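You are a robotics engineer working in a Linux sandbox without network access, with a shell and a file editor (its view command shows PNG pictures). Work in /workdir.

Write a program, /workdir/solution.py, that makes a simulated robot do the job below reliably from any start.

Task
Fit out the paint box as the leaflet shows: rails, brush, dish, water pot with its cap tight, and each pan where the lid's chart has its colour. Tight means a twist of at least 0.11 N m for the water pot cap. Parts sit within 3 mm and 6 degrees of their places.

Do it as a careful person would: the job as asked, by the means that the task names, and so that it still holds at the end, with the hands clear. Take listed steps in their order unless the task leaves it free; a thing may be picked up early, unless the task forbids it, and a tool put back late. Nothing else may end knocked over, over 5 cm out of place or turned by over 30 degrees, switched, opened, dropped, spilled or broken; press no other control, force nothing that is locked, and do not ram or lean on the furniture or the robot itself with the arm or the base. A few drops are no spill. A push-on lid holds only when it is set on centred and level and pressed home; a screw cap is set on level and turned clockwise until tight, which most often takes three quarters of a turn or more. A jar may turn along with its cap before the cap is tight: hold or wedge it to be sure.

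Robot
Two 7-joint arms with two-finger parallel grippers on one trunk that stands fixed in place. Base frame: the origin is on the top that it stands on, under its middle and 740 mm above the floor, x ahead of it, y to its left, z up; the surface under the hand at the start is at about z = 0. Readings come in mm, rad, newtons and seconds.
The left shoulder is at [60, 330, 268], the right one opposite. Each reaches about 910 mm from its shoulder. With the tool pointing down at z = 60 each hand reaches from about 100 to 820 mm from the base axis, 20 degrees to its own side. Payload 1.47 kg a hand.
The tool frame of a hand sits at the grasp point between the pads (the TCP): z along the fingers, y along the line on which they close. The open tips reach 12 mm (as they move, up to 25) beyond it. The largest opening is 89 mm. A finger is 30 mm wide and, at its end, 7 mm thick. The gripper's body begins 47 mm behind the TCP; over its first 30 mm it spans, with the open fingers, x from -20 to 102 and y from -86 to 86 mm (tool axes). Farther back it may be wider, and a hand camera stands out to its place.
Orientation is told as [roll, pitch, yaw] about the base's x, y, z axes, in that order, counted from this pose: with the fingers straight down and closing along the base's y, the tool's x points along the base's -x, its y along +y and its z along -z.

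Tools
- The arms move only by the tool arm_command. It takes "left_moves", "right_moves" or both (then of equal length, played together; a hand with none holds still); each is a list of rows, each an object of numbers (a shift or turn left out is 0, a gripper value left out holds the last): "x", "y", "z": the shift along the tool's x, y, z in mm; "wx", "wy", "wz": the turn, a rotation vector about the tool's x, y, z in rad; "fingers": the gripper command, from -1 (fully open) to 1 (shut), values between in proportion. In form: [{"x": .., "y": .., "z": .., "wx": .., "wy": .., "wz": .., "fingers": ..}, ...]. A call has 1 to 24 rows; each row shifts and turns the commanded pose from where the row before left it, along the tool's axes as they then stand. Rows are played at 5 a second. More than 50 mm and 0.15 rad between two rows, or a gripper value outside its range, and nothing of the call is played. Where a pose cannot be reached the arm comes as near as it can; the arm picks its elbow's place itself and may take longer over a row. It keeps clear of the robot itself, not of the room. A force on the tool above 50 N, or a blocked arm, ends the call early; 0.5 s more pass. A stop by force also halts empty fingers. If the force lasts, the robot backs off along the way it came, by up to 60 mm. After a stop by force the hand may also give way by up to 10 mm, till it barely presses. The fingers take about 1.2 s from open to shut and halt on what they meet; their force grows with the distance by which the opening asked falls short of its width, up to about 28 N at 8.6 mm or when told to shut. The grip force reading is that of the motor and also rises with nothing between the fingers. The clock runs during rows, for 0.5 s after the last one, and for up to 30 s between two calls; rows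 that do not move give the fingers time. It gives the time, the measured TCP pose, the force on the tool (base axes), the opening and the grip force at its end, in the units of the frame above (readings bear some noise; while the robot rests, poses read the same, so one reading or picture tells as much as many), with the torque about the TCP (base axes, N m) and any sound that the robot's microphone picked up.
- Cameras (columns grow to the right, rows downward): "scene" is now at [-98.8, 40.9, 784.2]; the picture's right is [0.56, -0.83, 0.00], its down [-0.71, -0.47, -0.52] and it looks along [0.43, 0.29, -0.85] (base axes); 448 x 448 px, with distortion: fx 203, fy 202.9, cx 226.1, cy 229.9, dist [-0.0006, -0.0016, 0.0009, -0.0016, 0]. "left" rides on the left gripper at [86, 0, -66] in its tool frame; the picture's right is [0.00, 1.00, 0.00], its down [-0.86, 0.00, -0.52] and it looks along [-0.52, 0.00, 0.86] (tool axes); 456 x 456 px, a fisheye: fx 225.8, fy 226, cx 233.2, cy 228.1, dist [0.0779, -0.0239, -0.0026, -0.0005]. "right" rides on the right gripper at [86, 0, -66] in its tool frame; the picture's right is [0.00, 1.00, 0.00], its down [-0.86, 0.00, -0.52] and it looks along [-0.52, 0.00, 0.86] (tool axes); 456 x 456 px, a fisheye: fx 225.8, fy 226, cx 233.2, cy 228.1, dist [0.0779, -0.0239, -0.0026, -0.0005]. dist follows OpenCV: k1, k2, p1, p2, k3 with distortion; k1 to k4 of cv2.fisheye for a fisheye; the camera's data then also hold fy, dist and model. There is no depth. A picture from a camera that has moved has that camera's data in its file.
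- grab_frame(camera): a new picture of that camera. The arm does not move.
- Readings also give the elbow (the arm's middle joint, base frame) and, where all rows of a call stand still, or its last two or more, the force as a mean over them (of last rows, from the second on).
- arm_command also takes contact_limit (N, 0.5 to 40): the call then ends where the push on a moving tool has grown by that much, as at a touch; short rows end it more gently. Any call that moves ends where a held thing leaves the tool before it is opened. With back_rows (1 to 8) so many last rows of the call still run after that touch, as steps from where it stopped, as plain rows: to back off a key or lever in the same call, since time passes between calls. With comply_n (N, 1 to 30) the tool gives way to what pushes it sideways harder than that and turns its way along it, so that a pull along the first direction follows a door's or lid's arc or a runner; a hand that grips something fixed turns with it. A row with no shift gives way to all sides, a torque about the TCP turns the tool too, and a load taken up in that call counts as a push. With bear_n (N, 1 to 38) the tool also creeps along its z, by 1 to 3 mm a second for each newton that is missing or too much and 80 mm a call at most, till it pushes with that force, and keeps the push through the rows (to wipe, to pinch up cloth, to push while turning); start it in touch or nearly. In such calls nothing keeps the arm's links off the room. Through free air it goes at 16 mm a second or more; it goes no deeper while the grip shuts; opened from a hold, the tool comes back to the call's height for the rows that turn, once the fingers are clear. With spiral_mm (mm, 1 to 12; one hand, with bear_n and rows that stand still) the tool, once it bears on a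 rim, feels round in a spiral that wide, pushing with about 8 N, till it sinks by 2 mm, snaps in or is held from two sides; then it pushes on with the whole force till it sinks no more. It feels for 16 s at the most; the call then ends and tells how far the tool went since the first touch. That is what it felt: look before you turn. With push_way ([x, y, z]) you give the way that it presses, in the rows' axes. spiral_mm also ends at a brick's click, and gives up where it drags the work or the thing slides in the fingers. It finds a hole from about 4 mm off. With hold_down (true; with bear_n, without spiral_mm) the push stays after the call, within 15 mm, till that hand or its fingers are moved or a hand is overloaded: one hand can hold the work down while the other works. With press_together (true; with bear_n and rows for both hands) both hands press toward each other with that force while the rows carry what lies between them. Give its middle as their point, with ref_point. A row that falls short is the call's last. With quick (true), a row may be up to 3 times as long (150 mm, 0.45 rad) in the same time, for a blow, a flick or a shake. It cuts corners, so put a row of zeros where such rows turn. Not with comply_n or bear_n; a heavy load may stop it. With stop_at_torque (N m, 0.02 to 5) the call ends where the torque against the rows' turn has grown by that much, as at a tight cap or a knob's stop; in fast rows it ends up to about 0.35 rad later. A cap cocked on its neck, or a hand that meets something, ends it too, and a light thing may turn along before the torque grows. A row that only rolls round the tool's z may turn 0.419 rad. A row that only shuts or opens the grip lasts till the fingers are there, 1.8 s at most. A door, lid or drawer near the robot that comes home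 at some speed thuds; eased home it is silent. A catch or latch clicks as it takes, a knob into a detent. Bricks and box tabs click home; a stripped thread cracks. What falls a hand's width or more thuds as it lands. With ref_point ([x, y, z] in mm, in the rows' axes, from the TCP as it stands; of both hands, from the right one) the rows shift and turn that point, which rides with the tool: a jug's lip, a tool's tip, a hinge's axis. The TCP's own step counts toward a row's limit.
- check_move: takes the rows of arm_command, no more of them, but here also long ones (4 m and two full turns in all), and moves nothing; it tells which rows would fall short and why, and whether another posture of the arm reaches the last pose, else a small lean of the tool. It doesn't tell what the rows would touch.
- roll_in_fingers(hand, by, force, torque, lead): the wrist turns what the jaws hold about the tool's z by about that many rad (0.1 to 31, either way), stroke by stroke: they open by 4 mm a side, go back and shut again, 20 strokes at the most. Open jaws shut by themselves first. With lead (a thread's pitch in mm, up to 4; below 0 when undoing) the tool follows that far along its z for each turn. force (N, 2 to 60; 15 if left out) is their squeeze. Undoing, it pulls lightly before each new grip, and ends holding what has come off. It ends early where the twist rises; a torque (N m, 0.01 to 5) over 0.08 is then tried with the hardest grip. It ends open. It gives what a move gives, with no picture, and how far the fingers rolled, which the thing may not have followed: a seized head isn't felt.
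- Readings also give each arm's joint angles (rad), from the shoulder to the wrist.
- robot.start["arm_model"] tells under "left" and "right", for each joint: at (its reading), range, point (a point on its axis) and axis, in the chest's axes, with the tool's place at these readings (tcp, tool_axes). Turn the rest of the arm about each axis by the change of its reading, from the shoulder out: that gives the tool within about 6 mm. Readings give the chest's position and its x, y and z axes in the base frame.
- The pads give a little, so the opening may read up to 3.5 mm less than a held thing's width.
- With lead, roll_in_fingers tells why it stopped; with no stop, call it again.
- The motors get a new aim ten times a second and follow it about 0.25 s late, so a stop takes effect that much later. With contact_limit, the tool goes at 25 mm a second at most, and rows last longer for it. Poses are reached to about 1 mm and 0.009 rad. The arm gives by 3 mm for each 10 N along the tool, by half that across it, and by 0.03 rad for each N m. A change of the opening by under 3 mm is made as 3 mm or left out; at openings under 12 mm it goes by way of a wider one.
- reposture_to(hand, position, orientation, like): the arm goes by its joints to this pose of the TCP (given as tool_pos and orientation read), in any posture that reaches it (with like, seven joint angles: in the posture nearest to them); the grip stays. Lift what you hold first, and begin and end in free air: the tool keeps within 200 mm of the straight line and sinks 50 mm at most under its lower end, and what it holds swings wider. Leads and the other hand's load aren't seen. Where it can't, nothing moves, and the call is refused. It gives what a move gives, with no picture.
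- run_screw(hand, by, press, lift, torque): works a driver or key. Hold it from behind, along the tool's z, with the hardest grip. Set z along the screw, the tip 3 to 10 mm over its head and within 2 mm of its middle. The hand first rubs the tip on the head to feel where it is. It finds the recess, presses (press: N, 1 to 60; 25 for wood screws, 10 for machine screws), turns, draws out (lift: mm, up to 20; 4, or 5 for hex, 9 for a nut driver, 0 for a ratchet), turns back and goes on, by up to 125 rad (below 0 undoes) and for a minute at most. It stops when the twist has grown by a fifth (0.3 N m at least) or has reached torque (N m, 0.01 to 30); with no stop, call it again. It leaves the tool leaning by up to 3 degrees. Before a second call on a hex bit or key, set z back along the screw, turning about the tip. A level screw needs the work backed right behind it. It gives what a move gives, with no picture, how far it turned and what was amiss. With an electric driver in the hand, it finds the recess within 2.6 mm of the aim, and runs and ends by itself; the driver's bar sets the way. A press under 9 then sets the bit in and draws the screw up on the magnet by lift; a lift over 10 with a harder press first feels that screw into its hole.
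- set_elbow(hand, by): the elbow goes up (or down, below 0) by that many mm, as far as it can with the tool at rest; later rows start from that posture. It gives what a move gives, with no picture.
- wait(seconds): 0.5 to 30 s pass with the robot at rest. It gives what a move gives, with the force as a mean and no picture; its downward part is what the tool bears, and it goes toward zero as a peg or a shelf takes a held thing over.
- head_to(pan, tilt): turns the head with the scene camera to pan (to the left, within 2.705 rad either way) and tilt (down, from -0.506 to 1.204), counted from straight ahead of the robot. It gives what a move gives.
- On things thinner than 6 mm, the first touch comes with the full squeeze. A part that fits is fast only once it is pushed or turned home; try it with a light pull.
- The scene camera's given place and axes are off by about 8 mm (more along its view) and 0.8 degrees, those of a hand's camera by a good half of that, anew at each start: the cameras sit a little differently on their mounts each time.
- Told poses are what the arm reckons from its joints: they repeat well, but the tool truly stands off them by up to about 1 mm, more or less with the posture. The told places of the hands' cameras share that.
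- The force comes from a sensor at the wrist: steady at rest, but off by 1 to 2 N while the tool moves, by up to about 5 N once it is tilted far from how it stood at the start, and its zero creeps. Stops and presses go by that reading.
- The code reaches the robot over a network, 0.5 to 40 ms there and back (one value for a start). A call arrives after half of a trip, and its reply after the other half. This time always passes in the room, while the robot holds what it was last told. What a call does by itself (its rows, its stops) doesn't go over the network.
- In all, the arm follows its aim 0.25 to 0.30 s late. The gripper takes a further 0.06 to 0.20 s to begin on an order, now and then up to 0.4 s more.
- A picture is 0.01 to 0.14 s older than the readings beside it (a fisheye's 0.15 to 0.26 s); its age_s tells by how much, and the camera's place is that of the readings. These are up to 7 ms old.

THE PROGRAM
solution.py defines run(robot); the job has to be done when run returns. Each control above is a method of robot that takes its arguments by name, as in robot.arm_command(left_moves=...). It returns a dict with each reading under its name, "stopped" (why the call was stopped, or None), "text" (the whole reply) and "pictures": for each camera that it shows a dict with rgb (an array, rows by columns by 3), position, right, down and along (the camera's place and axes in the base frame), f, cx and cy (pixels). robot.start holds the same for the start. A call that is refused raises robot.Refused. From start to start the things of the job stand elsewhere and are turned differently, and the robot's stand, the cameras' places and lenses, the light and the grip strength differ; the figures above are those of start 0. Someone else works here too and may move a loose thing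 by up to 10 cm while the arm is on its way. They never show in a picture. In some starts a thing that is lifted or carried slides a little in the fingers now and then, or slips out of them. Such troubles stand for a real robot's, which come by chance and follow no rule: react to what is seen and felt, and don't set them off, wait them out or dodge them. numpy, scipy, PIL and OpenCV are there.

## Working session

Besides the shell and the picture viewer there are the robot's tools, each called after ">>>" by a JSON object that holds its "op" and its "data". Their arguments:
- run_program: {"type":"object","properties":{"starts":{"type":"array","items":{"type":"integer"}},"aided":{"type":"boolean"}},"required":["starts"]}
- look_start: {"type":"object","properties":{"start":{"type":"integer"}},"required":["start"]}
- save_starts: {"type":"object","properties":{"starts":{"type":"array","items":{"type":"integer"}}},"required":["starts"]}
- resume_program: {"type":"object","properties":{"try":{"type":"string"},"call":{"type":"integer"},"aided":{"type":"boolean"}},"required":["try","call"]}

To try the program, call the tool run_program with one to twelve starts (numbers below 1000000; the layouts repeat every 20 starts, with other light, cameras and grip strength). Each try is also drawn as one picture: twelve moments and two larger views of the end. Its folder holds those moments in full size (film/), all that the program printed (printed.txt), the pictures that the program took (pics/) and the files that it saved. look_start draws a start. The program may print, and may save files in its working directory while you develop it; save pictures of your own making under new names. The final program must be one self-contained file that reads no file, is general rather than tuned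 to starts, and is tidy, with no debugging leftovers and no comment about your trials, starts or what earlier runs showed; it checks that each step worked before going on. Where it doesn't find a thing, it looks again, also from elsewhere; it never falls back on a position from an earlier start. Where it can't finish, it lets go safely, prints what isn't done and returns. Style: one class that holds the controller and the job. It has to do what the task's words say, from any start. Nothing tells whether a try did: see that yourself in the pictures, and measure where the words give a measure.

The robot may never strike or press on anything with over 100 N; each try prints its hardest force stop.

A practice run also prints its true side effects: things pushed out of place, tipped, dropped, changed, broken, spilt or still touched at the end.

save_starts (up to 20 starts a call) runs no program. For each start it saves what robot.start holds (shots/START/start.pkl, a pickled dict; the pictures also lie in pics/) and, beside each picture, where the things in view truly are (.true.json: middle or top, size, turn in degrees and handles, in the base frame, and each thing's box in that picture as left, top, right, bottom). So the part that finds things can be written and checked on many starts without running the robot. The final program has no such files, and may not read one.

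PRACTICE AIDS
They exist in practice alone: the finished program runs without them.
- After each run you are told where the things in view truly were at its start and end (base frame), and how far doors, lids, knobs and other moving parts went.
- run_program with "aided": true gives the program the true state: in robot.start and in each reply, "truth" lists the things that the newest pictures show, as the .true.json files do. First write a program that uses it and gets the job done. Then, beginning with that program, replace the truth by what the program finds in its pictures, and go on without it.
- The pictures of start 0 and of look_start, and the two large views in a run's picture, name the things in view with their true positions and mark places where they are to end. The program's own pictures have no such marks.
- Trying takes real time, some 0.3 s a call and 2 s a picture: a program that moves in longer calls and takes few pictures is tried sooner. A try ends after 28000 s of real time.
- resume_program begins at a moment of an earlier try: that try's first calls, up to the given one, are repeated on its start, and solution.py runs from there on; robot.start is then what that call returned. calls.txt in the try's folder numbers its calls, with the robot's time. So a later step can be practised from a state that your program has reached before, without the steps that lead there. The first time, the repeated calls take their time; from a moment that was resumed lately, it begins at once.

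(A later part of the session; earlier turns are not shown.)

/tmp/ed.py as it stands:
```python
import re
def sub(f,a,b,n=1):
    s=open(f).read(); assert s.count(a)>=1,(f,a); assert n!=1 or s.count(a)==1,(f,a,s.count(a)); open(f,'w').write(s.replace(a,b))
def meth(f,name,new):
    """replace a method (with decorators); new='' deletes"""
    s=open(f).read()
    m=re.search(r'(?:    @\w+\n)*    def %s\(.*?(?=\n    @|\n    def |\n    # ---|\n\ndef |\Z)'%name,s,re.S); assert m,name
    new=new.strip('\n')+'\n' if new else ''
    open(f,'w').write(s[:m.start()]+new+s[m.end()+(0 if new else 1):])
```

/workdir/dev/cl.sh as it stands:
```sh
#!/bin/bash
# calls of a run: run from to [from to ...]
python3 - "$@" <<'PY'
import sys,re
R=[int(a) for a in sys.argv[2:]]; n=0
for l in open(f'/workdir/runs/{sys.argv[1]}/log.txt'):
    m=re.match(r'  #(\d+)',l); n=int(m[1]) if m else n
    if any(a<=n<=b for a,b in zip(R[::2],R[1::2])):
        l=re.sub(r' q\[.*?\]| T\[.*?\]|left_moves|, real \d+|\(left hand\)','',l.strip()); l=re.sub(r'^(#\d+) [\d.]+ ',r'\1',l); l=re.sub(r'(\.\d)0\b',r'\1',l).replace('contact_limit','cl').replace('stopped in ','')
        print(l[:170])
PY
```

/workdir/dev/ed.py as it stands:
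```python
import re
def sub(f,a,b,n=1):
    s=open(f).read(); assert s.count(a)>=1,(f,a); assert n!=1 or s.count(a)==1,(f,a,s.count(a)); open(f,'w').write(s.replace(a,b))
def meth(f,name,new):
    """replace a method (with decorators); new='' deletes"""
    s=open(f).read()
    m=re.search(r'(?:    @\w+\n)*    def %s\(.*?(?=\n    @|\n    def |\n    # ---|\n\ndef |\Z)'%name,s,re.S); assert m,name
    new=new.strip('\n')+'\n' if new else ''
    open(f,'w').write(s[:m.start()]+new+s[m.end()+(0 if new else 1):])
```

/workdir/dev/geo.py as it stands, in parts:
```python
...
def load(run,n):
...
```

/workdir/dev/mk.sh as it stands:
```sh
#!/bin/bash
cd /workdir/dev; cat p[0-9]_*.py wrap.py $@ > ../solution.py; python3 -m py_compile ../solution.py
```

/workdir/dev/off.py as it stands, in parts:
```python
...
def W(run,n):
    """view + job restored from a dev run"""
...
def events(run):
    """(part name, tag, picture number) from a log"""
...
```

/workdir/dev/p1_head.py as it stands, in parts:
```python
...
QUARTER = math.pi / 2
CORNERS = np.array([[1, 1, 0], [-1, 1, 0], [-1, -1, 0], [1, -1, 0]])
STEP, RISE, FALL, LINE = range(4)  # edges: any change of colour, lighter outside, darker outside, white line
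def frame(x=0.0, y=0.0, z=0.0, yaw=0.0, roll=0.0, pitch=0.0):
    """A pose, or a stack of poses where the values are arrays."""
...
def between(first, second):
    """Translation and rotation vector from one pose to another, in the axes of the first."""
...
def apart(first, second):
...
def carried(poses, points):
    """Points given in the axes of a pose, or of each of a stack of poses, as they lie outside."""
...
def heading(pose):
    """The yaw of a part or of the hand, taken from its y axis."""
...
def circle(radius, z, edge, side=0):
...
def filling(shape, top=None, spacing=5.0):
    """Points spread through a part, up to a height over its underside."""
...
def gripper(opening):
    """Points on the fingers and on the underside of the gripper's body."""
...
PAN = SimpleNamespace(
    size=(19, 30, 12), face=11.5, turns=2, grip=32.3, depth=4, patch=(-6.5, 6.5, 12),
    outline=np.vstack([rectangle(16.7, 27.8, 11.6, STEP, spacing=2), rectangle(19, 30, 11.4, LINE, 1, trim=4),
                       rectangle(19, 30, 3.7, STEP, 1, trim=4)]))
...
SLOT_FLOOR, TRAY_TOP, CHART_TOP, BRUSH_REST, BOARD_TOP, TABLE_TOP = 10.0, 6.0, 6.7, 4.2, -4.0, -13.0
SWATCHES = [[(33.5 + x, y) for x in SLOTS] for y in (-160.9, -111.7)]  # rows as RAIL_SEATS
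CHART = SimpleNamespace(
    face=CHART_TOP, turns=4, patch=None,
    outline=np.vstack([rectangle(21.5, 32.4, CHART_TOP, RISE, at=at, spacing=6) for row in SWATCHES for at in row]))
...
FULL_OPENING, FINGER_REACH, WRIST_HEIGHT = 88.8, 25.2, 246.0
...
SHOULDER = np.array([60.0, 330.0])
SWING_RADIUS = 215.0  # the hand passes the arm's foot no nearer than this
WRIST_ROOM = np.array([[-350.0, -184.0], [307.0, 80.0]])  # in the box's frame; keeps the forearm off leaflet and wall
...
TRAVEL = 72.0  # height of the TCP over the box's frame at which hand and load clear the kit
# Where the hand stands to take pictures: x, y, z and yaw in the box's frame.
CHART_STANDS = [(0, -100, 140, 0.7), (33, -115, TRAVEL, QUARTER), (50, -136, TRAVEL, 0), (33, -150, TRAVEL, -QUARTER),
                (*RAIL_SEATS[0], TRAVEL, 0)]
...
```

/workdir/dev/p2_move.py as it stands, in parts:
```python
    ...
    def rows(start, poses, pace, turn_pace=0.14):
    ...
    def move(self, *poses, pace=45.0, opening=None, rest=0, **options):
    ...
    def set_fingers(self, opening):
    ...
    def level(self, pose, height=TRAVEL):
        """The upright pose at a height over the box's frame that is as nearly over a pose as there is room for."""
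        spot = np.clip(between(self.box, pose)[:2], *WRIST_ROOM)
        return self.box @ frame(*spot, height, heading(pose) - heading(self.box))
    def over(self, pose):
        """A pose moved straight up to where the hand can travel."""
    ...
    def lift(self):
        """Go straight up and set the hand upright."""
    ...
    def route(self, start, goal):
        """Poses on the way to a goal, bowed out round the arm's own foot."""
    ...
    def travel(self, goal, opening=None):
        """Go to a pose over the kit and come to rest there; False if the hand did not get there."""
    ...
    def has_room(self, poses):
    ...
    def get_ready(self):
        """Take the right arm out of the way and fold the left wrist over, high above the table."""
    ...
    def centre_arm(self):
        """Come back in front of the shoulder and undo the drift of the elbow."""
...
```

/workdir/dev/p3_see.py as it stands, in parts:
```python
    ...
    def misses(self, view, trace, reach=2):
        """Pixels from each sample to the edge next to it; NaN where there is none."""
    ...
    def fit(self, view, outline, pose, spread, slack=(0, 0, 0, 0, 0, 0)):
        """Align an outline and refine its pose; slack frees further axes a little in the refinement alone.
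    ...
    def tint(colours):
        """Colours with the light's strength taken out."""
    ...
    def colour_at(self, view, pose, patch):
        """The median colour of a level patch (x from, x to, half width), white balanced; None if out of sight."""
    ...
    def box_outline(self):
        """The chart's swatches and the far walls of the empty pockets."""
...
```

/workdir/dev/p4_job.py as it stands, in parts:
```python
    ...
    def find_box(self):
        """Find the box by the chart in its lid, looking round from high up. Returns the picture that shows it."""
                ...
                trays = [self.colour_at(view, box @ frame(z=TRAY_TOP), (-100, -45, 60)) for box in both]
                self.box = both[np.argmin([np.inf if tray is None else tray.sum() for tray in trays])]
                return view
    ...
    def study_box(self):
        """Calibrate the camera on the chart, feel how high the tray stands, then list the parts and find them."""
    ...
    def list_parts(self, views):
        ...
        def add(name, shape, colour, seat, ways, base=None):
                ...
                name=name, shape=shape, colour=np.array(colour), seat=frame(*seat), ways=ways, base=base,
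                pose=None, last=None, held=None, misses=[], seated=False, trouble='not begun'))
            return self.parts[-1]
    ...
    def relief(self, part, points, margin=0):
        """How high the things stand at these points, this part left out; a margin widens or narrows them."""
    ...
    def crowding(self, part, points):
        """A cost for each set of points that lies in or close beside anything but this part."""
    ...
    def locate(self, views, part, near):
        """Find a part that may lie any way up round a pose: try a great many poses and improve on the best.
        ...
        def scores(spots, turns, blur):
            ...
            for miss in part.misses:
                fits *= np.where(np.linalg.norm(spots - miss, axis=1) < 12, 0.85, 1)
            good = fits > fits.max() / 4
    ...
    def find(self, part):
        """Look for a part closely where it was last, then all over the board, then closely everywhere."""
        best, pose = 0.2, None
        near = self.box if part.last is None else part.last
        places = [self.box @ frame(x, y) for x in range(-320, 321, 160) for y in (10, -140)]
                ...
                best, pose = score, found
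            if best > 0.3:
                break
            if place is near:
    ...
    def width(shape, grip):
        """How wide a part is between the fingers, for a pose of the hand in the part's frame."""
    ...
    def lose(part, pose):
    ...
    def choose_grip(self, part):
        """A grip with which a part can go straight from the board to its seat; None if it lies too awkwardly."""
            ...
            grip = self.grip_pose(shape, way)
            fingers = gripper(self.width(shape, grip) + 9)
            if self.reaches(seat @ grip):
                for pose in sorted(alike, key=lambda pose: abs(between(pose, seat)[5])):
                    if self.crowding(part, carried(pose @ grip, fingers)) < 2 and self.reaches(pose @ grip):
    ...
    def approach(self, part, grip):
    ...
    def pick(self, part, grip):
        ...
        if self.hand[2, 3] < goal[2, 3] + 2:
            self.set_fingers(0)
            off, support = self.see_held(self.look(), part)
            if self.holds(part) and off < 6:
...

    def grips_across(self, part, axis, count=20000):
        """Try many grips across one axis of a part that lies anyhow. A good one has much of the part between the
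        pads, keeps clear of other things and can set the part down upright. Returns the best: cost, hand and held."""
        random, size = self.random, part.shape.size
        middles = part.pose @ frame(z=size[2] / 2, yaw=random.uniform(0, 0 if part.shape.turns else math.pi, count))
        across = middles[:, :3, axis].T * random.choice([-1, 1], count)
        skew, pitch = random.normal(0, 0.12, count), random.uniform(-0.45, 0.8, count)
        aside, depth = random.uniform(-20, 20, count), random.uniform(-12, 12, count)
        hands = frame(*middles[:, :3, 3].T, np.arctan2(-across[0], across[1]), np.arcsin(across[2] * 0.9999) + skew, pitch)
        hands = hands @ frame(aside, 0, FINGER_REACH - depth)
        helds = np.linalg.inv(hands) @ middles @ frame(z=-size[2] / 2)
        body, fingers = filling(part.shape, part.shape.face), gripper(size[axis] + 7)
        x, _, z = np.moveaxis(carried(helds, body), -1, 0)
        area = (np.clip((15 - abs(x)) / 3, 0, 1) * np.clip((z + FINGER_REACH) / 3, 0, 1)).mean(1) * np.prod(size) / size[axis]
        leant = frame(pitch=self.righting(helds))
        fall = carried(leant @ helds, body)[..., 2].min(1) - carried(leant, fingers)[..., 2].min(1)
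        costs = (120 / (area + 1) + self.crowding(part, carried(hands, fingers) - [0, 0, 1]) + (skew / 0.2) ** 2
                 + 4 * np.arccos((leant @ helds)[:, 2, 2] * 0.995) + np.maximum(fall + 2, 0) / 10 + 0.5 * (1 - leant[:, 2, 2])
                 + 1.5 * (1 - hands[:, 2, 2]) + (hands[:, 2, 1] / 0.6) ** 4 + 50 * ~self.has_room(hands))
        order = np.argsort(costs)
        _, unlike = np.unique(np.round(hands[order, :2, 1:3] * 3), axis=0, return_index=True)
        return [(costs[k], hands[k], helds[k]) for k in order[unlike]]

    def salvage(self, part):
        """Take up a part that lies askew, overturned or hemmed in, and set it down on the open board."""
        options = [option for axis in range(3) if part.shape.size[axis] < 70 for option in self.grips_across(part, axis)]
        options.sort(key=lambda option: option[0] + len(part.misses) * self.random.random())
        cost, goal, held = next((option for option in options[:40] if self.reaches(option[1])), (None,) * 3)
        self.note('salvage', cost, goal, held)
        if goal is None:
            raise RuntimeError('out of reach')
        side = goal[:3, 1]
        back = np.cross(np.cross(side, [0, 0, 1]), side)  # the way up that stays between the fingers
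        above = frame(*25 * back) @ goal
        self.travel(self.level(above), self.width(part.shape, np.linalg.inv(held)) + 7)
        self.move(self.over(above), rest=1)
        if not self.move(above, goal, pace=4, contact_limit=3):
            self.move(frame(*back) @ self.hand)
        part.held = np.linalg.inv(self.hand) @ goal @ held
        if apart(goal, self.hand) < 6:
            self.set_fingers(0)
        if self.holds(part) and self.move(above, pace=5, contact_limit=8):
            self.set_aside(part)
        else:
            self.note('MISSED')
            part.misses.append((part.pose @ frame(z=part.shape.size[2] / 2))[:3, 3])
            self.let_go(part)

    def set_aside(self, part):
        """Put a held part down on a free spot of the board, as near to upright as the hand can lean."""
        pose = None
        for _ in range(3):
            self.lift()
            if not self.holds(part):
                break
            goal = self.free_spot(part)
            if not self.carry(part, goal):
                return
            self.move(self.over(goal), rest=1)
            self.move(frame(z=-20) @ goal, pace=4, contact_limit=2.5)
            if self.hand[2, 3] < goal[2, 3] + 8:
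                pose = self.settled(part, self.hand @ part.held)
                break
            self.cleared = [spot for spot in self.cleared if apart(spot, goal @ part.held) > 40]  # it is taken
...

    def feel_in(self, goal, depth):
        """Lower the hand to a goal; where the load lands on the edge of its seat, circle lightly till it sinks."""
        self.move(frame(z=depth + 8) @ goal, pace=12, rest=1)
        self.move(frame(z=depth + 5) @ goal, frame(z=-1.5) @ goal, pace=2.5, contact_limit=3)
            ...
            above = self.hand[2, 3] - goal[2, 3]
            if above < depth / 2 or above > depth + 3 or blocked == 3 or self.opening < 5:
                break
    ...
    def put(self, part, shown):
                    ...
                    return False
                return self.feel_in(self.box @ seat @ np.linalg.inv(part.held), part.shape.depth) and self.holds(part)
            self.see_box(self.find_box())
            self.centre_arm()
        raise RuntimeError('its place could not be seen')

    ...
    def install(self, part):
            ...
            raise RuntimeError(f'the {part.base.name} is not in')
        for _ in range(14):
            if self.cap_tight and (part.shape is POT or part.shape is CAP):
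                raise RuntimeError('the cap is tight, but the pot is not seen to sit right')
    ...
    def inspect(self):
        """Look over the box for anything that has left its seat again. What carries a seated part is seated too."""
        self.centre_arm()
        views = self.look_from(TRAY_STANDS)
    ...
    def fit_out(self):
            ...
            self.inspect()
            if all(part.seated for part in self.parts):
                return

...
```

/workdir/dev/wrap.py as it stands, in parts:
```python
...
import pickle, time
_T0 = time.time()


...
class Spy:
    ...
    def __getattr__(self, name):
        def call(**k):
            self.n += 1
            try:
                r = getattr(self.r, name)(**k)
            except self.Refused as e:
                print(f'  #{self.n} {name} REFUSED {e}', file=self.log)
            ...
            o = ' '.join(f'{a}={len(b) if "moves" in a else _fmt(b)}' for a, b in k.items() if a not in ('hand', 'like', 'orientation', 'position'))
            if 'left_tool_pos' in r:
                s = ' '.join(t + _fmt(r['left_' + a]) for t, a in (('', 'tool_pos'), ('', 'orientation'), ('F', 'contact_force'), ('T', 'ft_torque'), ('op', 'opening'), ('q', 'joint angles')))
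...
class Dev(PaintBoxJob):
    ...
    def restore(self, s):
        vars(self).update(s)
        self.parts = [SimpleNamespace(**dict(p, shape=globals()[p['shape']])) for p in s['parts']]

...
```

```bash
cd /workdir/dev; cat > /tmp/a.py <<'E'
from ed import *
f='p1_head.py'
sub(f,"# Where the hand stands to take","SQUEEZE = 9.0  # asking for an opening this much under a part's width gives the full grip\nPATIENCE = 2000.0  # seconds on the robot's clock after which nothing is tried again\n# Where the hand stands to take")
f='p2_move.py'
sub(f,"spot = np.clip(between(self.box, pose)[:2], *WRIST_ROOM)","spot = np.clip(between(self.box, pose @ frame(z=WRIST_HEIGHT / 2))[:2], *WRIST_ROOM)")
sub(f,'''The upright pose at a height over the box's frame that is as nearly over a pose as there is room for.''','''The upright pose, at a height over the box's frame and within the wrist's room, that leads to a pose.''')
meth(f,'reaches','''
    def reaches(self, goal, opening=None):
        """Whether the arm can get down to a pose from where it is, with some room to spare."""
        if not self.has_room(goal):
            return False
        if opening is not None and abs(opening - self.opening) > 4:
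            self.set_fingers(opening)  # open fingers need more room beside the arm's foot
        inward = (SHOULDER - goal[:2, 3]) / np.linalg.norm(SHOULDER - goal[:2, 3])
        poses = self.route(self.hand, self.level(goal))[::4] + [self.level(goal), goal, frame(*4 * inward) @ goal]
        return 'every row is in reach' in self.robot.check_move(left_moves=self.rows(self.hand, poses, 500, 1.5))['text']
''')
f='p4_job.py'
sub(f,"                self.box = both[np.argmin([np.inf if tray is None else tray.sum() for tray in trays])]","                self.note_box(both[np.argmin([np.inf if tray is None else tray.sum() for tray in trays])])")
meth(f,'see_box','''
    def note_box(self, pose):
        """Take a new pose for the box; the board and all that lies on it go along."""
        change = np.eye(4) if self.box is None else pose @ np.linalg.inv(self.box)
        self.box, self.cleared = pose, [change @ spot for spot in self.cleared]
        for part in self.parts:
            part.pose = None if part.pose is None else change @ part.pose

    def see_box(self, view):
        """Keep track of the box's pose; False if this picture does not show it where it stood."""
        pose, _ = self.fit(view, self.box_outline(), self.box, (5, 5, 0, 0, 0, 0), (5, 5, 0.7, 0, 0, 0.01))
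        _, support = self.fit(view, CHART.outline, pose, (0, 0, 0, 0, 0, 0))
        inks = [self.colour_at(view, pose @ frame(*at, CHART_TOP), PAN.patch) for row in SWATCHES for at in row]
        pans = [part for part in self.parts if part.shape is PAN]
        gaps = [np.linalg.norm(self.tint(ink) - self.tint(pan.colour)) for ink, pan in zip(inks, pans) if ink is not None]
        self.note('box', pose, np.median(gaps or [1]), support)
        if support < 0.6 or np.median(gaps or [1]) > 0.2:
            return False
        x, y, _, _, _, yaw = between(self.box, pose)
        trust = 1.0 if math.hypot(x, y) > 2.5 else 0.5
        self.note_box(self.box @ frame(trust * x, trust * y, 0, trust * yaw))
        return True

    def regain_box(self):
        """Make sure of the box's pose, searching for it anew if need be."""
        for _ in range(3):
            self.centre_arm()
            if self.see_box(self.look()):
                return
            self.see_box(self.find_box())
        raise RuntimeError('the box could not be seen')
''')
sub(f,"            self.see_box(self.find_box())\n            self.centre_arm()\n        raise RuntimeError('its place","            self.regain_box()\n        raise RuntimeError('its place")
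sub(f,'''        best, pose = 0.2, None
''','''        self.regain_box()
        best, pose = 0.2, None
''')
sub(f,"            if best > 0.3:\n","            if best > 0.3 or self.reading['clock'] > PATIENCE:\n")
sub(f,'''What carries a seated part is seated too."""
        self.centre_arm()''','''What carries a seated part is seated too."""
        self.regain_box()''')
sub(f,"axis=1) < 12, 0.85, 1)","axis=1) < 30, 0.92, 1)")
sub(f,'''            fingers = gripper(self.width(shape, grip) + 9)
            if self.reaches(seat @ grip):
''','''            fingers = gripper(self.width(shape, grip) + 9)
            if self.reaches(seat @ grip) or self.reaches(seat @ grip, self.width(shape, grip) + 4):
''')
sub(f,"            self.set_fingers(0)\n            off, support","            self.set_fingers(self.width(part.shape, grip) - SQUEEZE)\n            off, support")
sub(f,"misses=[], seated","misses=[], drags=0, jams=0, seated")
meth(f,'grips_across','''
    def grips_across(self, part, axis, count=20000):
        """Try many grips across one axis of a part that lies anyhow. A safe one has much of the part between the pads
        and keeps clear of other things; a useful one lets the hand set it down upright. Returns the best of each kind."""
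        random, size = self.random, part.shape.size
        middles = part.pose @ frame(z=size[2] / 2, yaw=random.uniform(0, 0 if part.shape.turns else math.pi, count))
        across = middles[:, :3, axis].T * random.choice([-1, 1], count)
        skew, pitch = random.normal(0, 0.14, count), random.uniform(-0.45, 0.8, count)
        aside, depth = random.uniform(-20, 20, count), random.uniform(-12, 12, count)
        hands = frame(*middles[:, :3, 3].T, np.arctan2(-across[0], across[1]), np.arcsin(across[2] * 0.9999) + skew, pitch)
        hands = hands @ frame(aside, 0, FINGER_REACH - depth)
        helds = np.linalg.inv(hands) @ middles @ frame(z=-size[2] / 2)
        body, fingers = carried(helds, filling(part.shape, part.shape.face)), gripper(size[axis] + 7)
        gripped = np.clip((15 - abs(body[..., 0])) / 3, 0, 1) * np.clip((body[..., 2] + FINGER_REACH) / 3, 0, 1)
        sides = [np.maximum(sign * body[..., 1], 0) ** 2 + 1e-6 for sign in (-1, 1)]
        area = np.min([np.average(gripped, 1, side) for side in sides], axis=0) * np.prod(size) / size[axis]
        swept = carried(hands, np.vstack([fingers, gripper(size[axis])[:20]])) - [0, 0, 1]
        risks = 120 / (area + 1) + self.crowding(part, swept) + (skew / 0.25) ** 2 + (hands[:, 2, 1] / 0.6) ** 4
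        leant = frame(pitch=self.righting(helds))
        fall = carried(leant, body)[..., 2].min(1) - carried(leant, fingers)[..., 2].min(1)
        costs = (risks + 4 * np.arccos((leant @ helds)[:, 2, 2] * 0.995) + np.maximum(fall + 2, 0) / 10
                 + 0.5 * (1 - leant[:, 2, 2]) + 1.5 * (1 - hands[:, 2, 2]) + 50 * ~self.has_room(hands))
        order = np.argsort(costs)
        kinds = np.c_[hands[order, :2, 1] * 1.4, hands[order, :2, 2] * 5].round()
        return [SimpleNamespace(cost=costs[k], risk=risks[k], hand=hands[k], held=helds[k], width=size[axis])
                for k in order[np.unique(kinds, axis=0, return_index=True)[1]]]
''')
meth(f,'salvage','''
    def salvage(self, part):
        """Take up a part that lies askew, overturned or hemmed in, and set it down on the open board."""
        grips = [grip for axis in range(3) if part.shape.size[axis] < 70 for grip in self.grips_across(part, axis)
                 if grip.risk < 3.5 + part.drags]
        grips.sort(key=lambda grip: grip.cost + len(part.misses) * self.random.random())
        grip = next((grip for grip in grips[:40] if self.reaches(grip.hand, grip.width + 7)), None)
        if grip is None or len(part.misses) > 2 * part.drags + 1:
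            self.drag(part)
            return
        self.note('salvage', grip.risk, grip.hand, grip.held)
        side = grip.hand[:3, 1]
        back = np.cross(np.cross(side, [0, 0, 1]), side)  # the way up that stays between the fingers
        above = frame(*25 * back) @ grip.hand
        self.travel(self.level(above), grip.width + 7)
        self.move(self.over(above), rest=1)
        if not self.move(above, grip.hand, pace=4, contact_limit=3):
            self.move(frame(*back) @ self.hand)
        part.held = np.linalg.inv(self.hand) @ grip.hand @ grip.held
        if apart(grip.hand, self.hand) < 6:
            self.set_fingers(grip.width - SQUEEZE)
        if self.holds(part) and self.move(above, pace=5, contact_limit=6):
            self.set_aside(part)
        else:
            self.note('MISSED')
            part.misses.append((part.pose @ frame(z=part.shape.size[2] / 2))[:3, 3])
            self.let_go(part, 7)

    def drag(self, part):
        """Draw a part that no grip can take a little way toward open ground, under the shut fingertips."""
        body = carried(part.pose, filling(part.shape))
        around, middle = np.vstack([body + 10 * corner for corner in CORNERS] + [body] * 4), body.mean(0)
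        steps = np.vstack([circle(length, 0, STEP)[::3, :3] for length in (8, 16, 24)])
        costs = np.clip(self.relief(part, around + steps[:, None]) - around[:, 2], 0, 5).mean(1)
        costs -= np.minimum(np.linalg.norm((middle + steps)[:, :2] - SHOULDER, axis=1), SWING_RADIUS) / 200
        step = steps[np.argmin(costs + 0.1 * part.drags * self.random.random(len(steps)))]
        side = part.pose[:3, np.abs(part.pose[2, :2]).argmin()]
        hands = [frame(*middle, math.atan2(side[1], side[0]) + turn * QUARTER, pitch=pitch) @ frame(z=FINGER_REACH)
                 for pitch in (0, -0.3, 0.3) for turn in range(4)]
        hand = next((hand for hand in hands if self.reaches(hand, 0)), None)
        if hand is None:
            raise RuntimeError('out of reach')
        self.travel(self.level(hand))
        self.move(self.over(hand), rest=1)
        if not self.move(frame(z=-8) @ hand, pace=3, contact_limit=2):
            self.move(frame(*step) @ self.hand, pace=2, bear_n=2, contact_limit=4)
        self.note('dragged', hand, step, self.hand)
        self.lose(part, self.hand)
        part.drags += 1
        self.lift()
''')
sub(f,'''                return self.feel_in(self.box @ seat @ np.linalg.inv(part.held), part.shape.depth) and self.holds(part)
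''','''                aim = frame(*self.random.normal(0, 0.8 * (part.jams > 1), 2)) @ self.box @ seat
                sunk = self.feel_in(aim @ np.linalg.inv(part.held), part) and self.holds(part)
                part.jams += not sunk
                return sunk
''')
sub(f,'''    def feel_in(self, goal, depth):
        """Lower the hand to a goal; where the load lands on the edge of its seat, circle lightly till it sinks."""
''','''    def feel_in(self, goal, part):
        """Lower the hand to a goal; where the part lands on the edge of its seat, circle lightly till it sinks."""
        depth = part.shape.depth
''')
sub(f,"or self.opening < 5:","or not self.holds(part):")
sub(f,'''        for _ in range(14):
''','''        for attempt in range(16):
            if attempt and self.reading['clock'] > PATIENCE:
                break
''')
sub(f,"            if all(part.seated for part in self.parts):\n","            if all(part.seated for part in self.parts) or self.reading['clock'] > PATIENCE:\n")
sub('wrap.py',"            self.n += 1\n","            self.n += 1\n            if time.time() - _T0 > LIMIT:\n                raise SystemExit('dev time limit')\n")
sub('wrap.py',"_T0 = time.time()\n","_T0, LIMIT = time.time(), 2100\n")
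sub('wrap.py',"SimpleNamespace(**dict(p, shape","SimpleNamespace(**dict(dict(drags=0, jams=0), **dict(p, shape"); sub('wrap.py',"globals()[p['shape']]))","globals()[p['shape']])))")
E
python3 - < /tmp/a.py; cat > x_res.py <<'E'


def run(robot):
    global LIMIT
    LIMIT = 900
    j = Dev(robot)
    j.restore(pickle.load(open('/workdir/runs/022_start29/v396.pkl', 'rb'))['state'])
    j.get_ready = j.study_box = int
    j.run()
E
./mk.sh x_res.py; ./cl.sh 022_start29 392 396; cat > /tmp/a.py <<'E'
from off import *
# offline checks: colour gaps in see_box, planner and drag on the dish
run='022_start26'; G=[];A=[]
for part,tag,n in events(run):
    if tag=='box':
        j,v=W(run,n); L=[]; j.note=lambda *a:L.append(a); b=j.box; j.see_box(v); G.append(L[0][2:])
        j.box=b@frame(27,0); j.see_box(v); A.append(L[1][2:])
print('true',np.max(G,0),np.min(G,0),'alias',np.min(A,0),np.max(A,0))
run='022_start29'; j,v=W(run,402); p=j.parts[13]; p.drags=0
s,p.pose=j.locate([W(run,m)[1] for m in (396,398,400,402)],p,p.last)
for a in (0,1): print([(round(g.risk,1),Rotation.from_matrix(g.hand[:3,:3]).as_euler('ZXY',True).round().tolist()) for g in sorted(j.grips_across(p,a),key=lambda g:g.cost)[:14:2]])
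E
python3 - < /tmp/a.py | sed 's/np.float64//g'
```

```text
#392 =12 [197.9 316.5 84.5] [0.0 -0.01 3.13] F[-0.4 0.3 -0.5] op35.9 row 12 : the held thing left the tool; the commanded pose is now the measured one
LOST <240.5 267.8 53.8 89.8>
#393 =1 [198.1 316.4 84.5] [0.0 -0.01 3.13] F[-0.8 0.2 -0.5] op39.3
#394 =12 [300.0 329.9 109.8] [0.0 0.01 1.57] F[-0.6 -0.1 -0.5] op39.3
#395 =5 [327.7 267.1 112.4] [-0.0 -0.0 1.57] F[-0.8 0.0 -0.4] op88.4
#396 look [square water pot [-67.14 -77.07 -88.57] [405.0 200.0 24.0] -90.0 0]
true [0.06 1.  ] [0.01 1.  ] alias [0.36 0.  ] [1. 1.]
[((4.5), [-1.0, -8.0, -0.0]), ((8.2), [179.0, 6.0, -1.0]), ((9.7), [179.0, 10.0, -6.0]), ((10.6), [-1.0, -8.0, -7.0]), ((11.7), [179.0, 4.0, 7.0]), ((14.1), [-1.0, -2.0, -8.0]), ((14.8), [179.0, -1.0, -18.0])]
[((1.1), [-91.0, -5.0, 0.0]), ((1.1), [-91.0, -6.0, -6.0]), ((1.2), [89.0, 5.0, 3.0]), ((1.1), [89.0, 6.0, 6.0]), ((1.2), [-91.0, -5.0, -7.0]), ((1.3), [89.0, 5.0, 12.0]), ((1.4), [89.0, 6.0, -19.0])]
```

```bash
cd /workdir/dev; ./mk.sh x_res.py; tail -8 ../solution.py; grep -n "def drag\|def regain_box\|PATIENCE =" ../solution.py
```

```text
def run(robot):
    global LIMIT
    LIMIT = 900
    j = Dev(robot)
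    j.restore(pickle.load(open('/workdir/runs/022_start29/v396.pkl', 'rb'))['state'])
    j.get_ready = j.study_box = int
    j.run()
192:PATIENCE = 2000.0  # seconds on the robot's clock after which nothing is tried again
660:    def regain_box(self):
1026:    def drag(self, part):
```

>>> {"op": "resume_program", "data": {"try": "022_start29", "call": 393, "aided": true}}

```text
start 29: the program crashed; ended at 650 s after 49 calls; force stops 0; side effects: mixing dish is still touched; picture: runs/024_start29/film.png
truly, at the start (base frame, mm): pan rail middle [328.0, 630.0, 16.0], turned -90.0 degrees; pan rail middle [328.0, 150.0, 16.0], turned -90.0 degrees; yellow paint pan middle [255.0, 590.0, 15.0], turned -90.0 degrees; orange paint pan middle [190.0, 100.0, 15.0], turned -90.0 degrees; red paint pan middle [190.0, 620.0, 15.0], turned -90.0 degrees; pink paint pan middle [255.0, 130.0, 15.0], turned -90.0 degrees; purple paint pan middle [190.0, 220.0, 15.0], turned -90.0 degrees; blue paint pan middle [255.0, 650.0, 15.0], turned -90.0 degrees; teal paint pan middle [190.0, 160.0, 15.0], turned -90.0 degrees; green paint pan middle [190.0, 560.0, 15.0], turned -90.0 degrees; brown paint pan middle [255.0, 190.0, 15.0], turned -90.0 degrees; black paint pan middle [190.0, 680.0, 15.0], turned -90.0 degrees; red travel brush middle [400.0, 630.0, 23.0], turned -90.0 degrees; square mixing dish middle [405.0, 75.0, 17.0], turned -90.0 degrees; square water pot middle [405.0, 200.0, 24.0], turned -90.0 degrees; water pot cap middle [405.0, 140.0, 14.0], turned -90.0 degrees
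truly, at the end (base frame, mm): pan rail middle [259.0, 425.0, 20.0], turned -90.0 degrees; pan rail middle [199.0, 424.0, 20.0], turned -90.0 degrees; yellow paint pan middle [259.0, 479.0, 29.0], turned -91.0 degrees; purple paint pan middle [259.0, 371.0, 29.0], turned -90.0 degrees; blue paint pan middle [324.0, 353.0, 31.0], turned -131.0 degrees; teal paint pan middle [190.0, 160.0, 15.0], turned -90.0 degrees; green paint pan middle [199.0, 424.0, 29.0], turned -90.0 degrees; brown paint pan middle [199.0, 397.0, 29.0], turned -90.0 degrees; black paint pan middle [190.0, 680.0, 15.0], turned -90.0 degrees; square mixing dish middle [201.0, 315.0, 61.0], turned 90.0 degrees; square water pot middle [326.0, 151.0, 24.0], turned -90.0 degrees; water pot cap middle [405.0, 140.0, 14.0], turned -90.0 degrees; paint box middle [229.0, 390.0, 22.0], turned -90.0 degrees; paint kit board middle [300.0, 390.0, 11.0], turned -90.0 degrees; paint box lid middle [368.0, 390.0, 21.0], turned to 180.0 degrees (shut 0.0, open 180.0); yellow t-shirt middle [387.0, -160.0, 22.0], its own corners (two of the hem, then the upper outer ends) [[337.0, -183.0, 3.0], [391.0, -154.0, 2.0], [419.0, -222.0, 1.0], [343.0, -45.0, 1.0]], the middle of its top edge [432.0, -125.0, 2.0], 22% lying open
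truly, parts that move: paint box lid turns from 0 (shut) to 180 (open) degrees: 180 at the start, 180 to 180 on the way, 180 at the end
dev time limit
```

```bash
cd /workdir/dev; ./sl.sh 024_start29 | cut -c1-1500; grep -o "#[0-9]* look, real [0-9]*" ../runs/024_start29/log.txt | tr '\n' ' '; wc -l ../runs/024_start29/calls.txt; sed -n '392,396p' ../runs/024_start29/calls.txt; sed -n '392,394p' ../runs/022_start29/calls.txt; python3 -c "
from tr import track
track('024_start29',['dish','water pot','teal','blue'],2)"
```

```text
#0 dish None [0.95 0.95 0.95] #2 box <230 390 13 89> 0.06 0.57 #4 box <228 390 12 89> 0.03 1.00 #6 box <230 389 12 89> 0.06 0.62 L0.53 <267 319 22 -12 t17> #19 salvage 0.85 <261 322 54 75 t13> <-4 0 -32 -90 t10> #34 aside <327 638 41 90 t10> <327 629 10 -0 t3> #43 hover <326 627 8 179> 0.86 1 #47 held <-0 0 -31 -90> -1.16 0.58
#2 look, real 753 #4 look, real 757 #6 look, real 767 #9 look, real 774 #11 look, real 777 #13 look, real 779 #15 look, real 782 #43 look, real 886 #47 look, real 892 442 ../runs/024_start29/calls.txt
392 555.2 s arm_command
393 556.0 s arm_command
394 558.9 s arm_command
395 558.9 s grab_frame
396 560.9 s arm_command
392 557.2 s arm_command
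393 558.6 s arm_command
394 561.5 s arm_command
2 blue paint pan (318, 352, 31, -178, 90)
2 teal paint pan (190, 160, 15, -90, 0)
2 square mixing dish (301, 330, 87, -180, 0)
2 square water pot (326, 151, 24, -90, 0)
2 water pot cap (405, 140, 14, -90, 0)
4 square mixing dish (289, 400, 236, -170, 0)
6 square mixing dish (300, 330, 86, -180, 0)
9 blue paint pan (324, 353, 31, -113, 90)
9 square mixing dish (265, 317, 29, 164, 16)
43 blue paint pan (324, 353, 31, -131, 90)
43 square mixing dish (327, 628, 17, 180, 0)
```

```bash
cd /workdir/dev; cat > /tmp/a.py <<'E'
from ed import *
s=open('p4_job.py').read()
if 'frame(*CHART_STANDS[-1])' not in s:
    sub('p4_job.py','''            self.centre_arm()
            if self.see_box(self.look()):''','''            self.centre_arm()
            self.travel(self.box @ frame(*CHART_STANDS[-1]))
            if self.see_box(self.look()):''')
import pickle
print({k:round(sum(pickle.load(open(f'/workdir/shots/{k}/start.pkl','rb'))['left_tool_pos']),1) for k in (5,6)})
E
python3 - < /tmp/a.py; cat > x_hard.py <<'E'


def drop(j, part, x, y, yaw=0, height=TRAVEL, pitch=0.0):
    for _ in range(3):
        if part.pose is None: j.find(part)
        j.centre_arm()
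        g = j.choose_grip(part)
        if g is not None and j.approach(part, g) and j.pick(part, g):
            break
    else:
        return
    at = j.box @ frame(x, y, height, yaw - heading(part.held), pitch=pitch)
    if not j.carry(part, at): return
    j.move(j.over(at))
    j.move(at, pace=4, contact_limit=2)
    j.lose(part, j.hand @ part.held); part.held = None
    j.set_fingers(j.opening + (25 if height == TRAVEL else 4)); j.lift()


def run(robot):
    j = Dev(robot)
    j.get_ready(); j.study_box()
    P = j.parts
    if abs(sum(robot.start['left_tool_pos']) - 1066.5) < 1:
        first = P[:2]
        plan = [(13, -79.5, 31, 0, 50), (14, -106, -29), (15, -97, -27), (8, -42, 52), (9, -112, 50), (10, -45, -3)]
    else:
        first = P[:3]
        plan = [(3, 372, -60, 0, 40, -0.33), (4, 20, -58, QUARTER), (5, 0, 57, QUARTER), (6, 40, -8, QUARTER), (7, 104, -50), (8, 35, 2)]
    for p in first:
        j.install(p)
    for k, *how in plan:
        j.note('=====', 'drop', P[k].name)
        try:
            drop(j, P[k], *how)
            j.install(P[k])
        except RuntimeError as e:
            j.note('TROUBLE', e)
    j.lift()
E
./mk.sh x_hard.py
```

```text
{5: 1066.5, 6: 1155.2}
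```

>>> {"op": "run_program", "data": {"starts": [5,6], "aided": true}}

```text
start 5: the program did not end by itself; ended at 148 s after 55 calls; force stops 0; side effects: none; picture: runs/025_start5/film.png
truly, at the start (base frame, mm): pan rail middle [328.0, 630.0, 16.0], turned -90.0 degrees; pan rail middle [328.0, 150.0, 16.0], turned -90.0 degrees; yellow paint pan middle [255.0, 590.0, 15.0], turned -90.0 degrees; orange paint pan middle [190.0, 100.0, 15.0], turned -90.0 degrees; red paint pan middle [190.0, 620.0, 15.0], turned -90.0 degrees; pink paint pan middle [255.0, 130.0, 15.0], turned -90.0 degrees; purple paint pan middle [190.0, 220.0, 15.0], turned -90.0 degrees; blue paint pan middle [255.0, 650.0, 15.0], turned -90.0 degrees; teal paint pan middle [190.0, 160.0, 15.0], turned -90.0 degrees; green paint pan middle [190.0, 560.0, 15.0], turned -90.0 degrees; brown paint pan middle [255.0, 190.0, 15.0], turned -90.0 degrees; black paint pan middle [190.0, 680.0, 15.0], turned -90.0 degrees; red travel brush middle [400.0, 630.0, 23.0], turned -90.0 degrees; square mixing dish middle [405.0, 75.0, 17.0], turned -90.0 degrees; square water pot middle [405.0, 200.0, 24.0], turned -90.0 degrees; water pot cap middle [405.0, 140.0, 14.0], turned -90.0 degrees
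truly, at the end (base frame, mm): pan rail middle [366.0, 688.0, 16.0], turned -89.0 degrees; pan rail middle [328.0, 150.0, 16.0], turned -90.0 degrees; yellow paint pan middle [255.0, 590.0, 15.0], turned -90.0 degrees; orange paint pan middle [190.0, 100.0, 15.0], turned -90.0 degrees; red paint pan middle [190.0, 620.0, 15.0], turned -90.0 degrees; pink paint pan middle [255.0, 130.0, 15.0], turned -90.0 degrees; purple paint pan middle [190.0, 220.0, 15.0], turned -90.0 degrees; blue paint pan middle [255.0, 650.0, 15.0], turned -90.0 degrees; teal paint pan middle [190.0, 160.0, 15.0], turned -90.0 degrees; green paint pan middle [190.0, 560.0, 15.0], turned -90.0 degrees; brown paint pan middle [255.0, 190.0, 15.0], turned -90.0 degrees; black paint pan middle [190.0, 680.0, 15.0], turned -90.0 degrees; red travel brush middle [400.0, 630.0, 23.0], turned -90.0 degrees; square mixing dish middle [405.0, 75.0, 17.0], turned -90.0 degrees; square water pot middle [405.0, 200.0, 24.0], turned -90.0 degrees; water pot cap middle [405.0, 140.0, 14.0], turned -90.0 degrees

start 6: the program ran to its end; ended at 793 s after 487 calls; force stops 0; side effects: none; picture: runs/025_start6/film.png
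truly, at the start (base frame, mm): pan rail middle [328.0, 630.0, 16.0], turned -90.0 degrees; pan rail middle [328.0, 150.0, 16.0], turned -90.0 degrees; yellow paint pan middle [255.0, 590.0, 15.0], turned -90.0 degrees; orange paint pan middle [190.0, 100.0, 15.0], turned -90.0 degrees; red paint pan middle [190.0, 620.0, 15.0], turned -90.0 degrees; pink paint pan middle [255.0, 130.0, 15.0], turned -90.0 degrees; purple paint pan middle [190.0, 220.0, 15.0], turned -90.0 degrees; blue paint pan middle [255.0, 650.0, 15.0], turned -90.0 degrees; teal paint pan middle [190.0, 160.0, 15.0], turned -90.0 degrees; green paint pan middle [190.0, 560.0, 15.0], turned -90.0 degrees; brown paint pan middle [255.0, 190.0, 15.0], turned -90.0 degrees; black paint pan middle [190.0, 680.0, 15.0], turned -90.0 degrees; red travel brush middle [400.0, 630.0, 23.0], turned -90.0 degrees; square mixing dish middle [405.0, 75.0, 17.0], turned -90.0 degrees; square water pot middle [405.0, 200.0, 24.0], turned -90.0 degrees; water pot cap middle [405.0, 140.0, 14.0], turned -90.0 degrees
truly, at the end (base frame, mm): pan rail middle [258.0, 424.0, 20.0], turned -90.0 degrees; pan rail middle [198.0, 424.0, 20.0], turned -90.0 degrees; orange paint pan middle [259.0, 451.0, 29.0], turned 90.0 degrees; red paint pan middle [259.0, 424.0, 29.0], turned -90.0 degrees; pink paint pan middle [259.0, 397.0, 29.0], turned 90.0 degrees; purple paint pan middle [258.0, 370.0, 29.0], turned -90.0 degrees; blue paint pan middle [255.0, 650.0, 15.0], turned -90.0 degrees; teal paint pan middle [190.0, 160.0, 15.0], turned -90.0 degrees; green paint pan middle [190.0, 560.0, 15.0], turned -90.0 degrees; brown paint pan middle [255.0, 190.0, 15.0], turned -90.0 degrees; black paint pan middle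 [198.0, 370.0, 29.0], turned -90.0 degrees; red travel brush middle [228.0, 424.0, 33.0], turned -89.0 degrees; square mixing dish middle [405.0, 75.0, 17.0], turned -90.0 degrees; square water pot middle [405.0, 200.0, 24.0], turned -90.0 degrees; water pot cap middle [405.0, 140.0, 14.0], turned -90.0 degrees; paint box middle [228.0, 390.0, 22.0], turned -90.0 degrees
```

```bash
cd /workdir/dev; ./ev.sh $(ls ../runs | tail -2) | cut -c1-1700
```

```text
Traceback (most recent call last):
  File "<stdin>", line 29, in <module>
ValueError: min() iterable argument is empty
```

```bash
cd /workdir; ls; ls dev; wc -l dev/p*.py dev/wrap.py; cat dev/mk.sh; cat dev/ev.sh; free -m; nproc
```

```text
__pycache__
dev
pics
runs
shots
solution.py
start0
__pycache__
aided1.py
aided2.py
bak3
base.py
cal0.py
cal1.py
cal2.py
cl.sh
dims.py
ed.py
ev.sh
geo.py
kin.py
mk.sh
off.py
old_p4.txt
p1_head.py
p2_move.py
p3_see.py
p4_job.py
pr.sh
sl.sh
sm.sh
t_loc.py
tr.py
v2_solution.txt
wrap.py
x_drops.py
x_finger.py
x_hard.py
x_key.py
x_mess.py
x_reach.py
x_res.py
  200 dev/p1_head.py
  178 dev/p2_move.py
  240 dev/p3_see.py
  633 dev/p4_job.py
   73 dev/wrap.py
 1324 total
#!/bin/bash
cd /workdir/dev; cat p[0-9]_*.py wrap.py $@ > ../solution.py; python3 -m py_compile ../solution.py
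#!/bin/bash
# only the unusual events of runs, and the range of the usual figures
python3 - "$@" <<'PY'
import sys,re,glob,numpy as np
for pat in sys.argv[1:]:
  for d in sorted(glob.glob(f'/workdir/runs/{pat}*')):
    segs=[['start',[],[]]]; n=0; H=[];B=[];S=[];Z=[];G=[];FS=[]; fmax=(0,0)
    for l in open(d+'/log.txt'):
        l=l.rstrip(); m=re.match(r'  #(\d+)',l); w=l.split()
        short=re.sub(r'<([^>]*)>',lambda m:'<'+re.sub(r'(\d)\.\d',r'\1',m[1]).replace('tilt ','t')+'>',l)
        if m:
            n=m[1]; f=re.search(r'F\[(.*?)\]',l)
            if f: fmax=max(fmax,(round(float(np.linalg.norm([float(a) for a in f[1].split()]))),int(n)))
            if ' check ' not in l and re.search('REFUSED|left the tool|sound|heard|blocked|passed its limit|short',l): segs[-1][1].append('{#%s %s}'%(n,l.split(']')[-1][:75])); segs[-1][2].append('odd')
            continue
        if w[0] in('cand','fix'): continue
        if w[0]=='=====': segs.append(['#%s %s'%(n,re.split(r' <| \[',l[6:])[0].replace(' of the','').replace(' rail','R')),[],[]]); continue
        t,k=segs[-1][1:]
        if w[0]=='box':
            B.append(float(w[-1]))
            if B[-1]<.6: t.append('BOX'+w[-1])
            continue
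        if w[0]=='sits' and 'sits' in k and segs[-1][0].endswith('cap') and len(k)>5: FS.append((float(w[8]),np.hypot(float(w[1][1:]),float(w[2])))); continue
        k.append(w[0])
        if w[0]=='hover': t.append('h'+w[-2]); H.append(float(w[-2]))
        elif w[0]=='held': t.append('g%s/%s'%(w[-2][:-1],w[-1])); G.append(float(w[-1]))
        elif w[0]=='felt': t.append('f%s,%s,%s)'%tuple(w[1:4])); Z.append(float(w[3]))
        elif w[0]=='sits': t.append('s%s,%s)%s'%(w[1],w[2],w[8])); S.append((float(w[8]),np.hypot(float(w[1][1:]),float(w[2]))))
        elif w[0]=='screwed': t.append(l); k.pop(); sc=w[1]
        else: t.append('#%s %s'%(n,short[:80]))
    S=np.array(S or [[0,0]]); FS=np.array(FS or [[0,0]])
    print('##',d.split('/')[-1],n,'calls; F',fmax,'hover>%.2f held>%.2f felt<%.1f sits>%.2f,<%.1f final(%d)>%.2f,<%.1f'%(min(h for h in H if h>.45),min(G),max(Z),np.nanmin(S[:,0]),S[:,1].max(),len(FS),np.nanmin(FS[:,0]),FS[:,1].max()))
    for name,t,k in segs:
        if ' '.join(k) not in ('hover held held felt sits','hover hover held held felt sits',''): print('  ',name+':',*t)
PY
               total        used        free      shared  buff/cache   available
Mem:            3987         340        3591          13         278        3646
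Swap:              0           0           0
2
```

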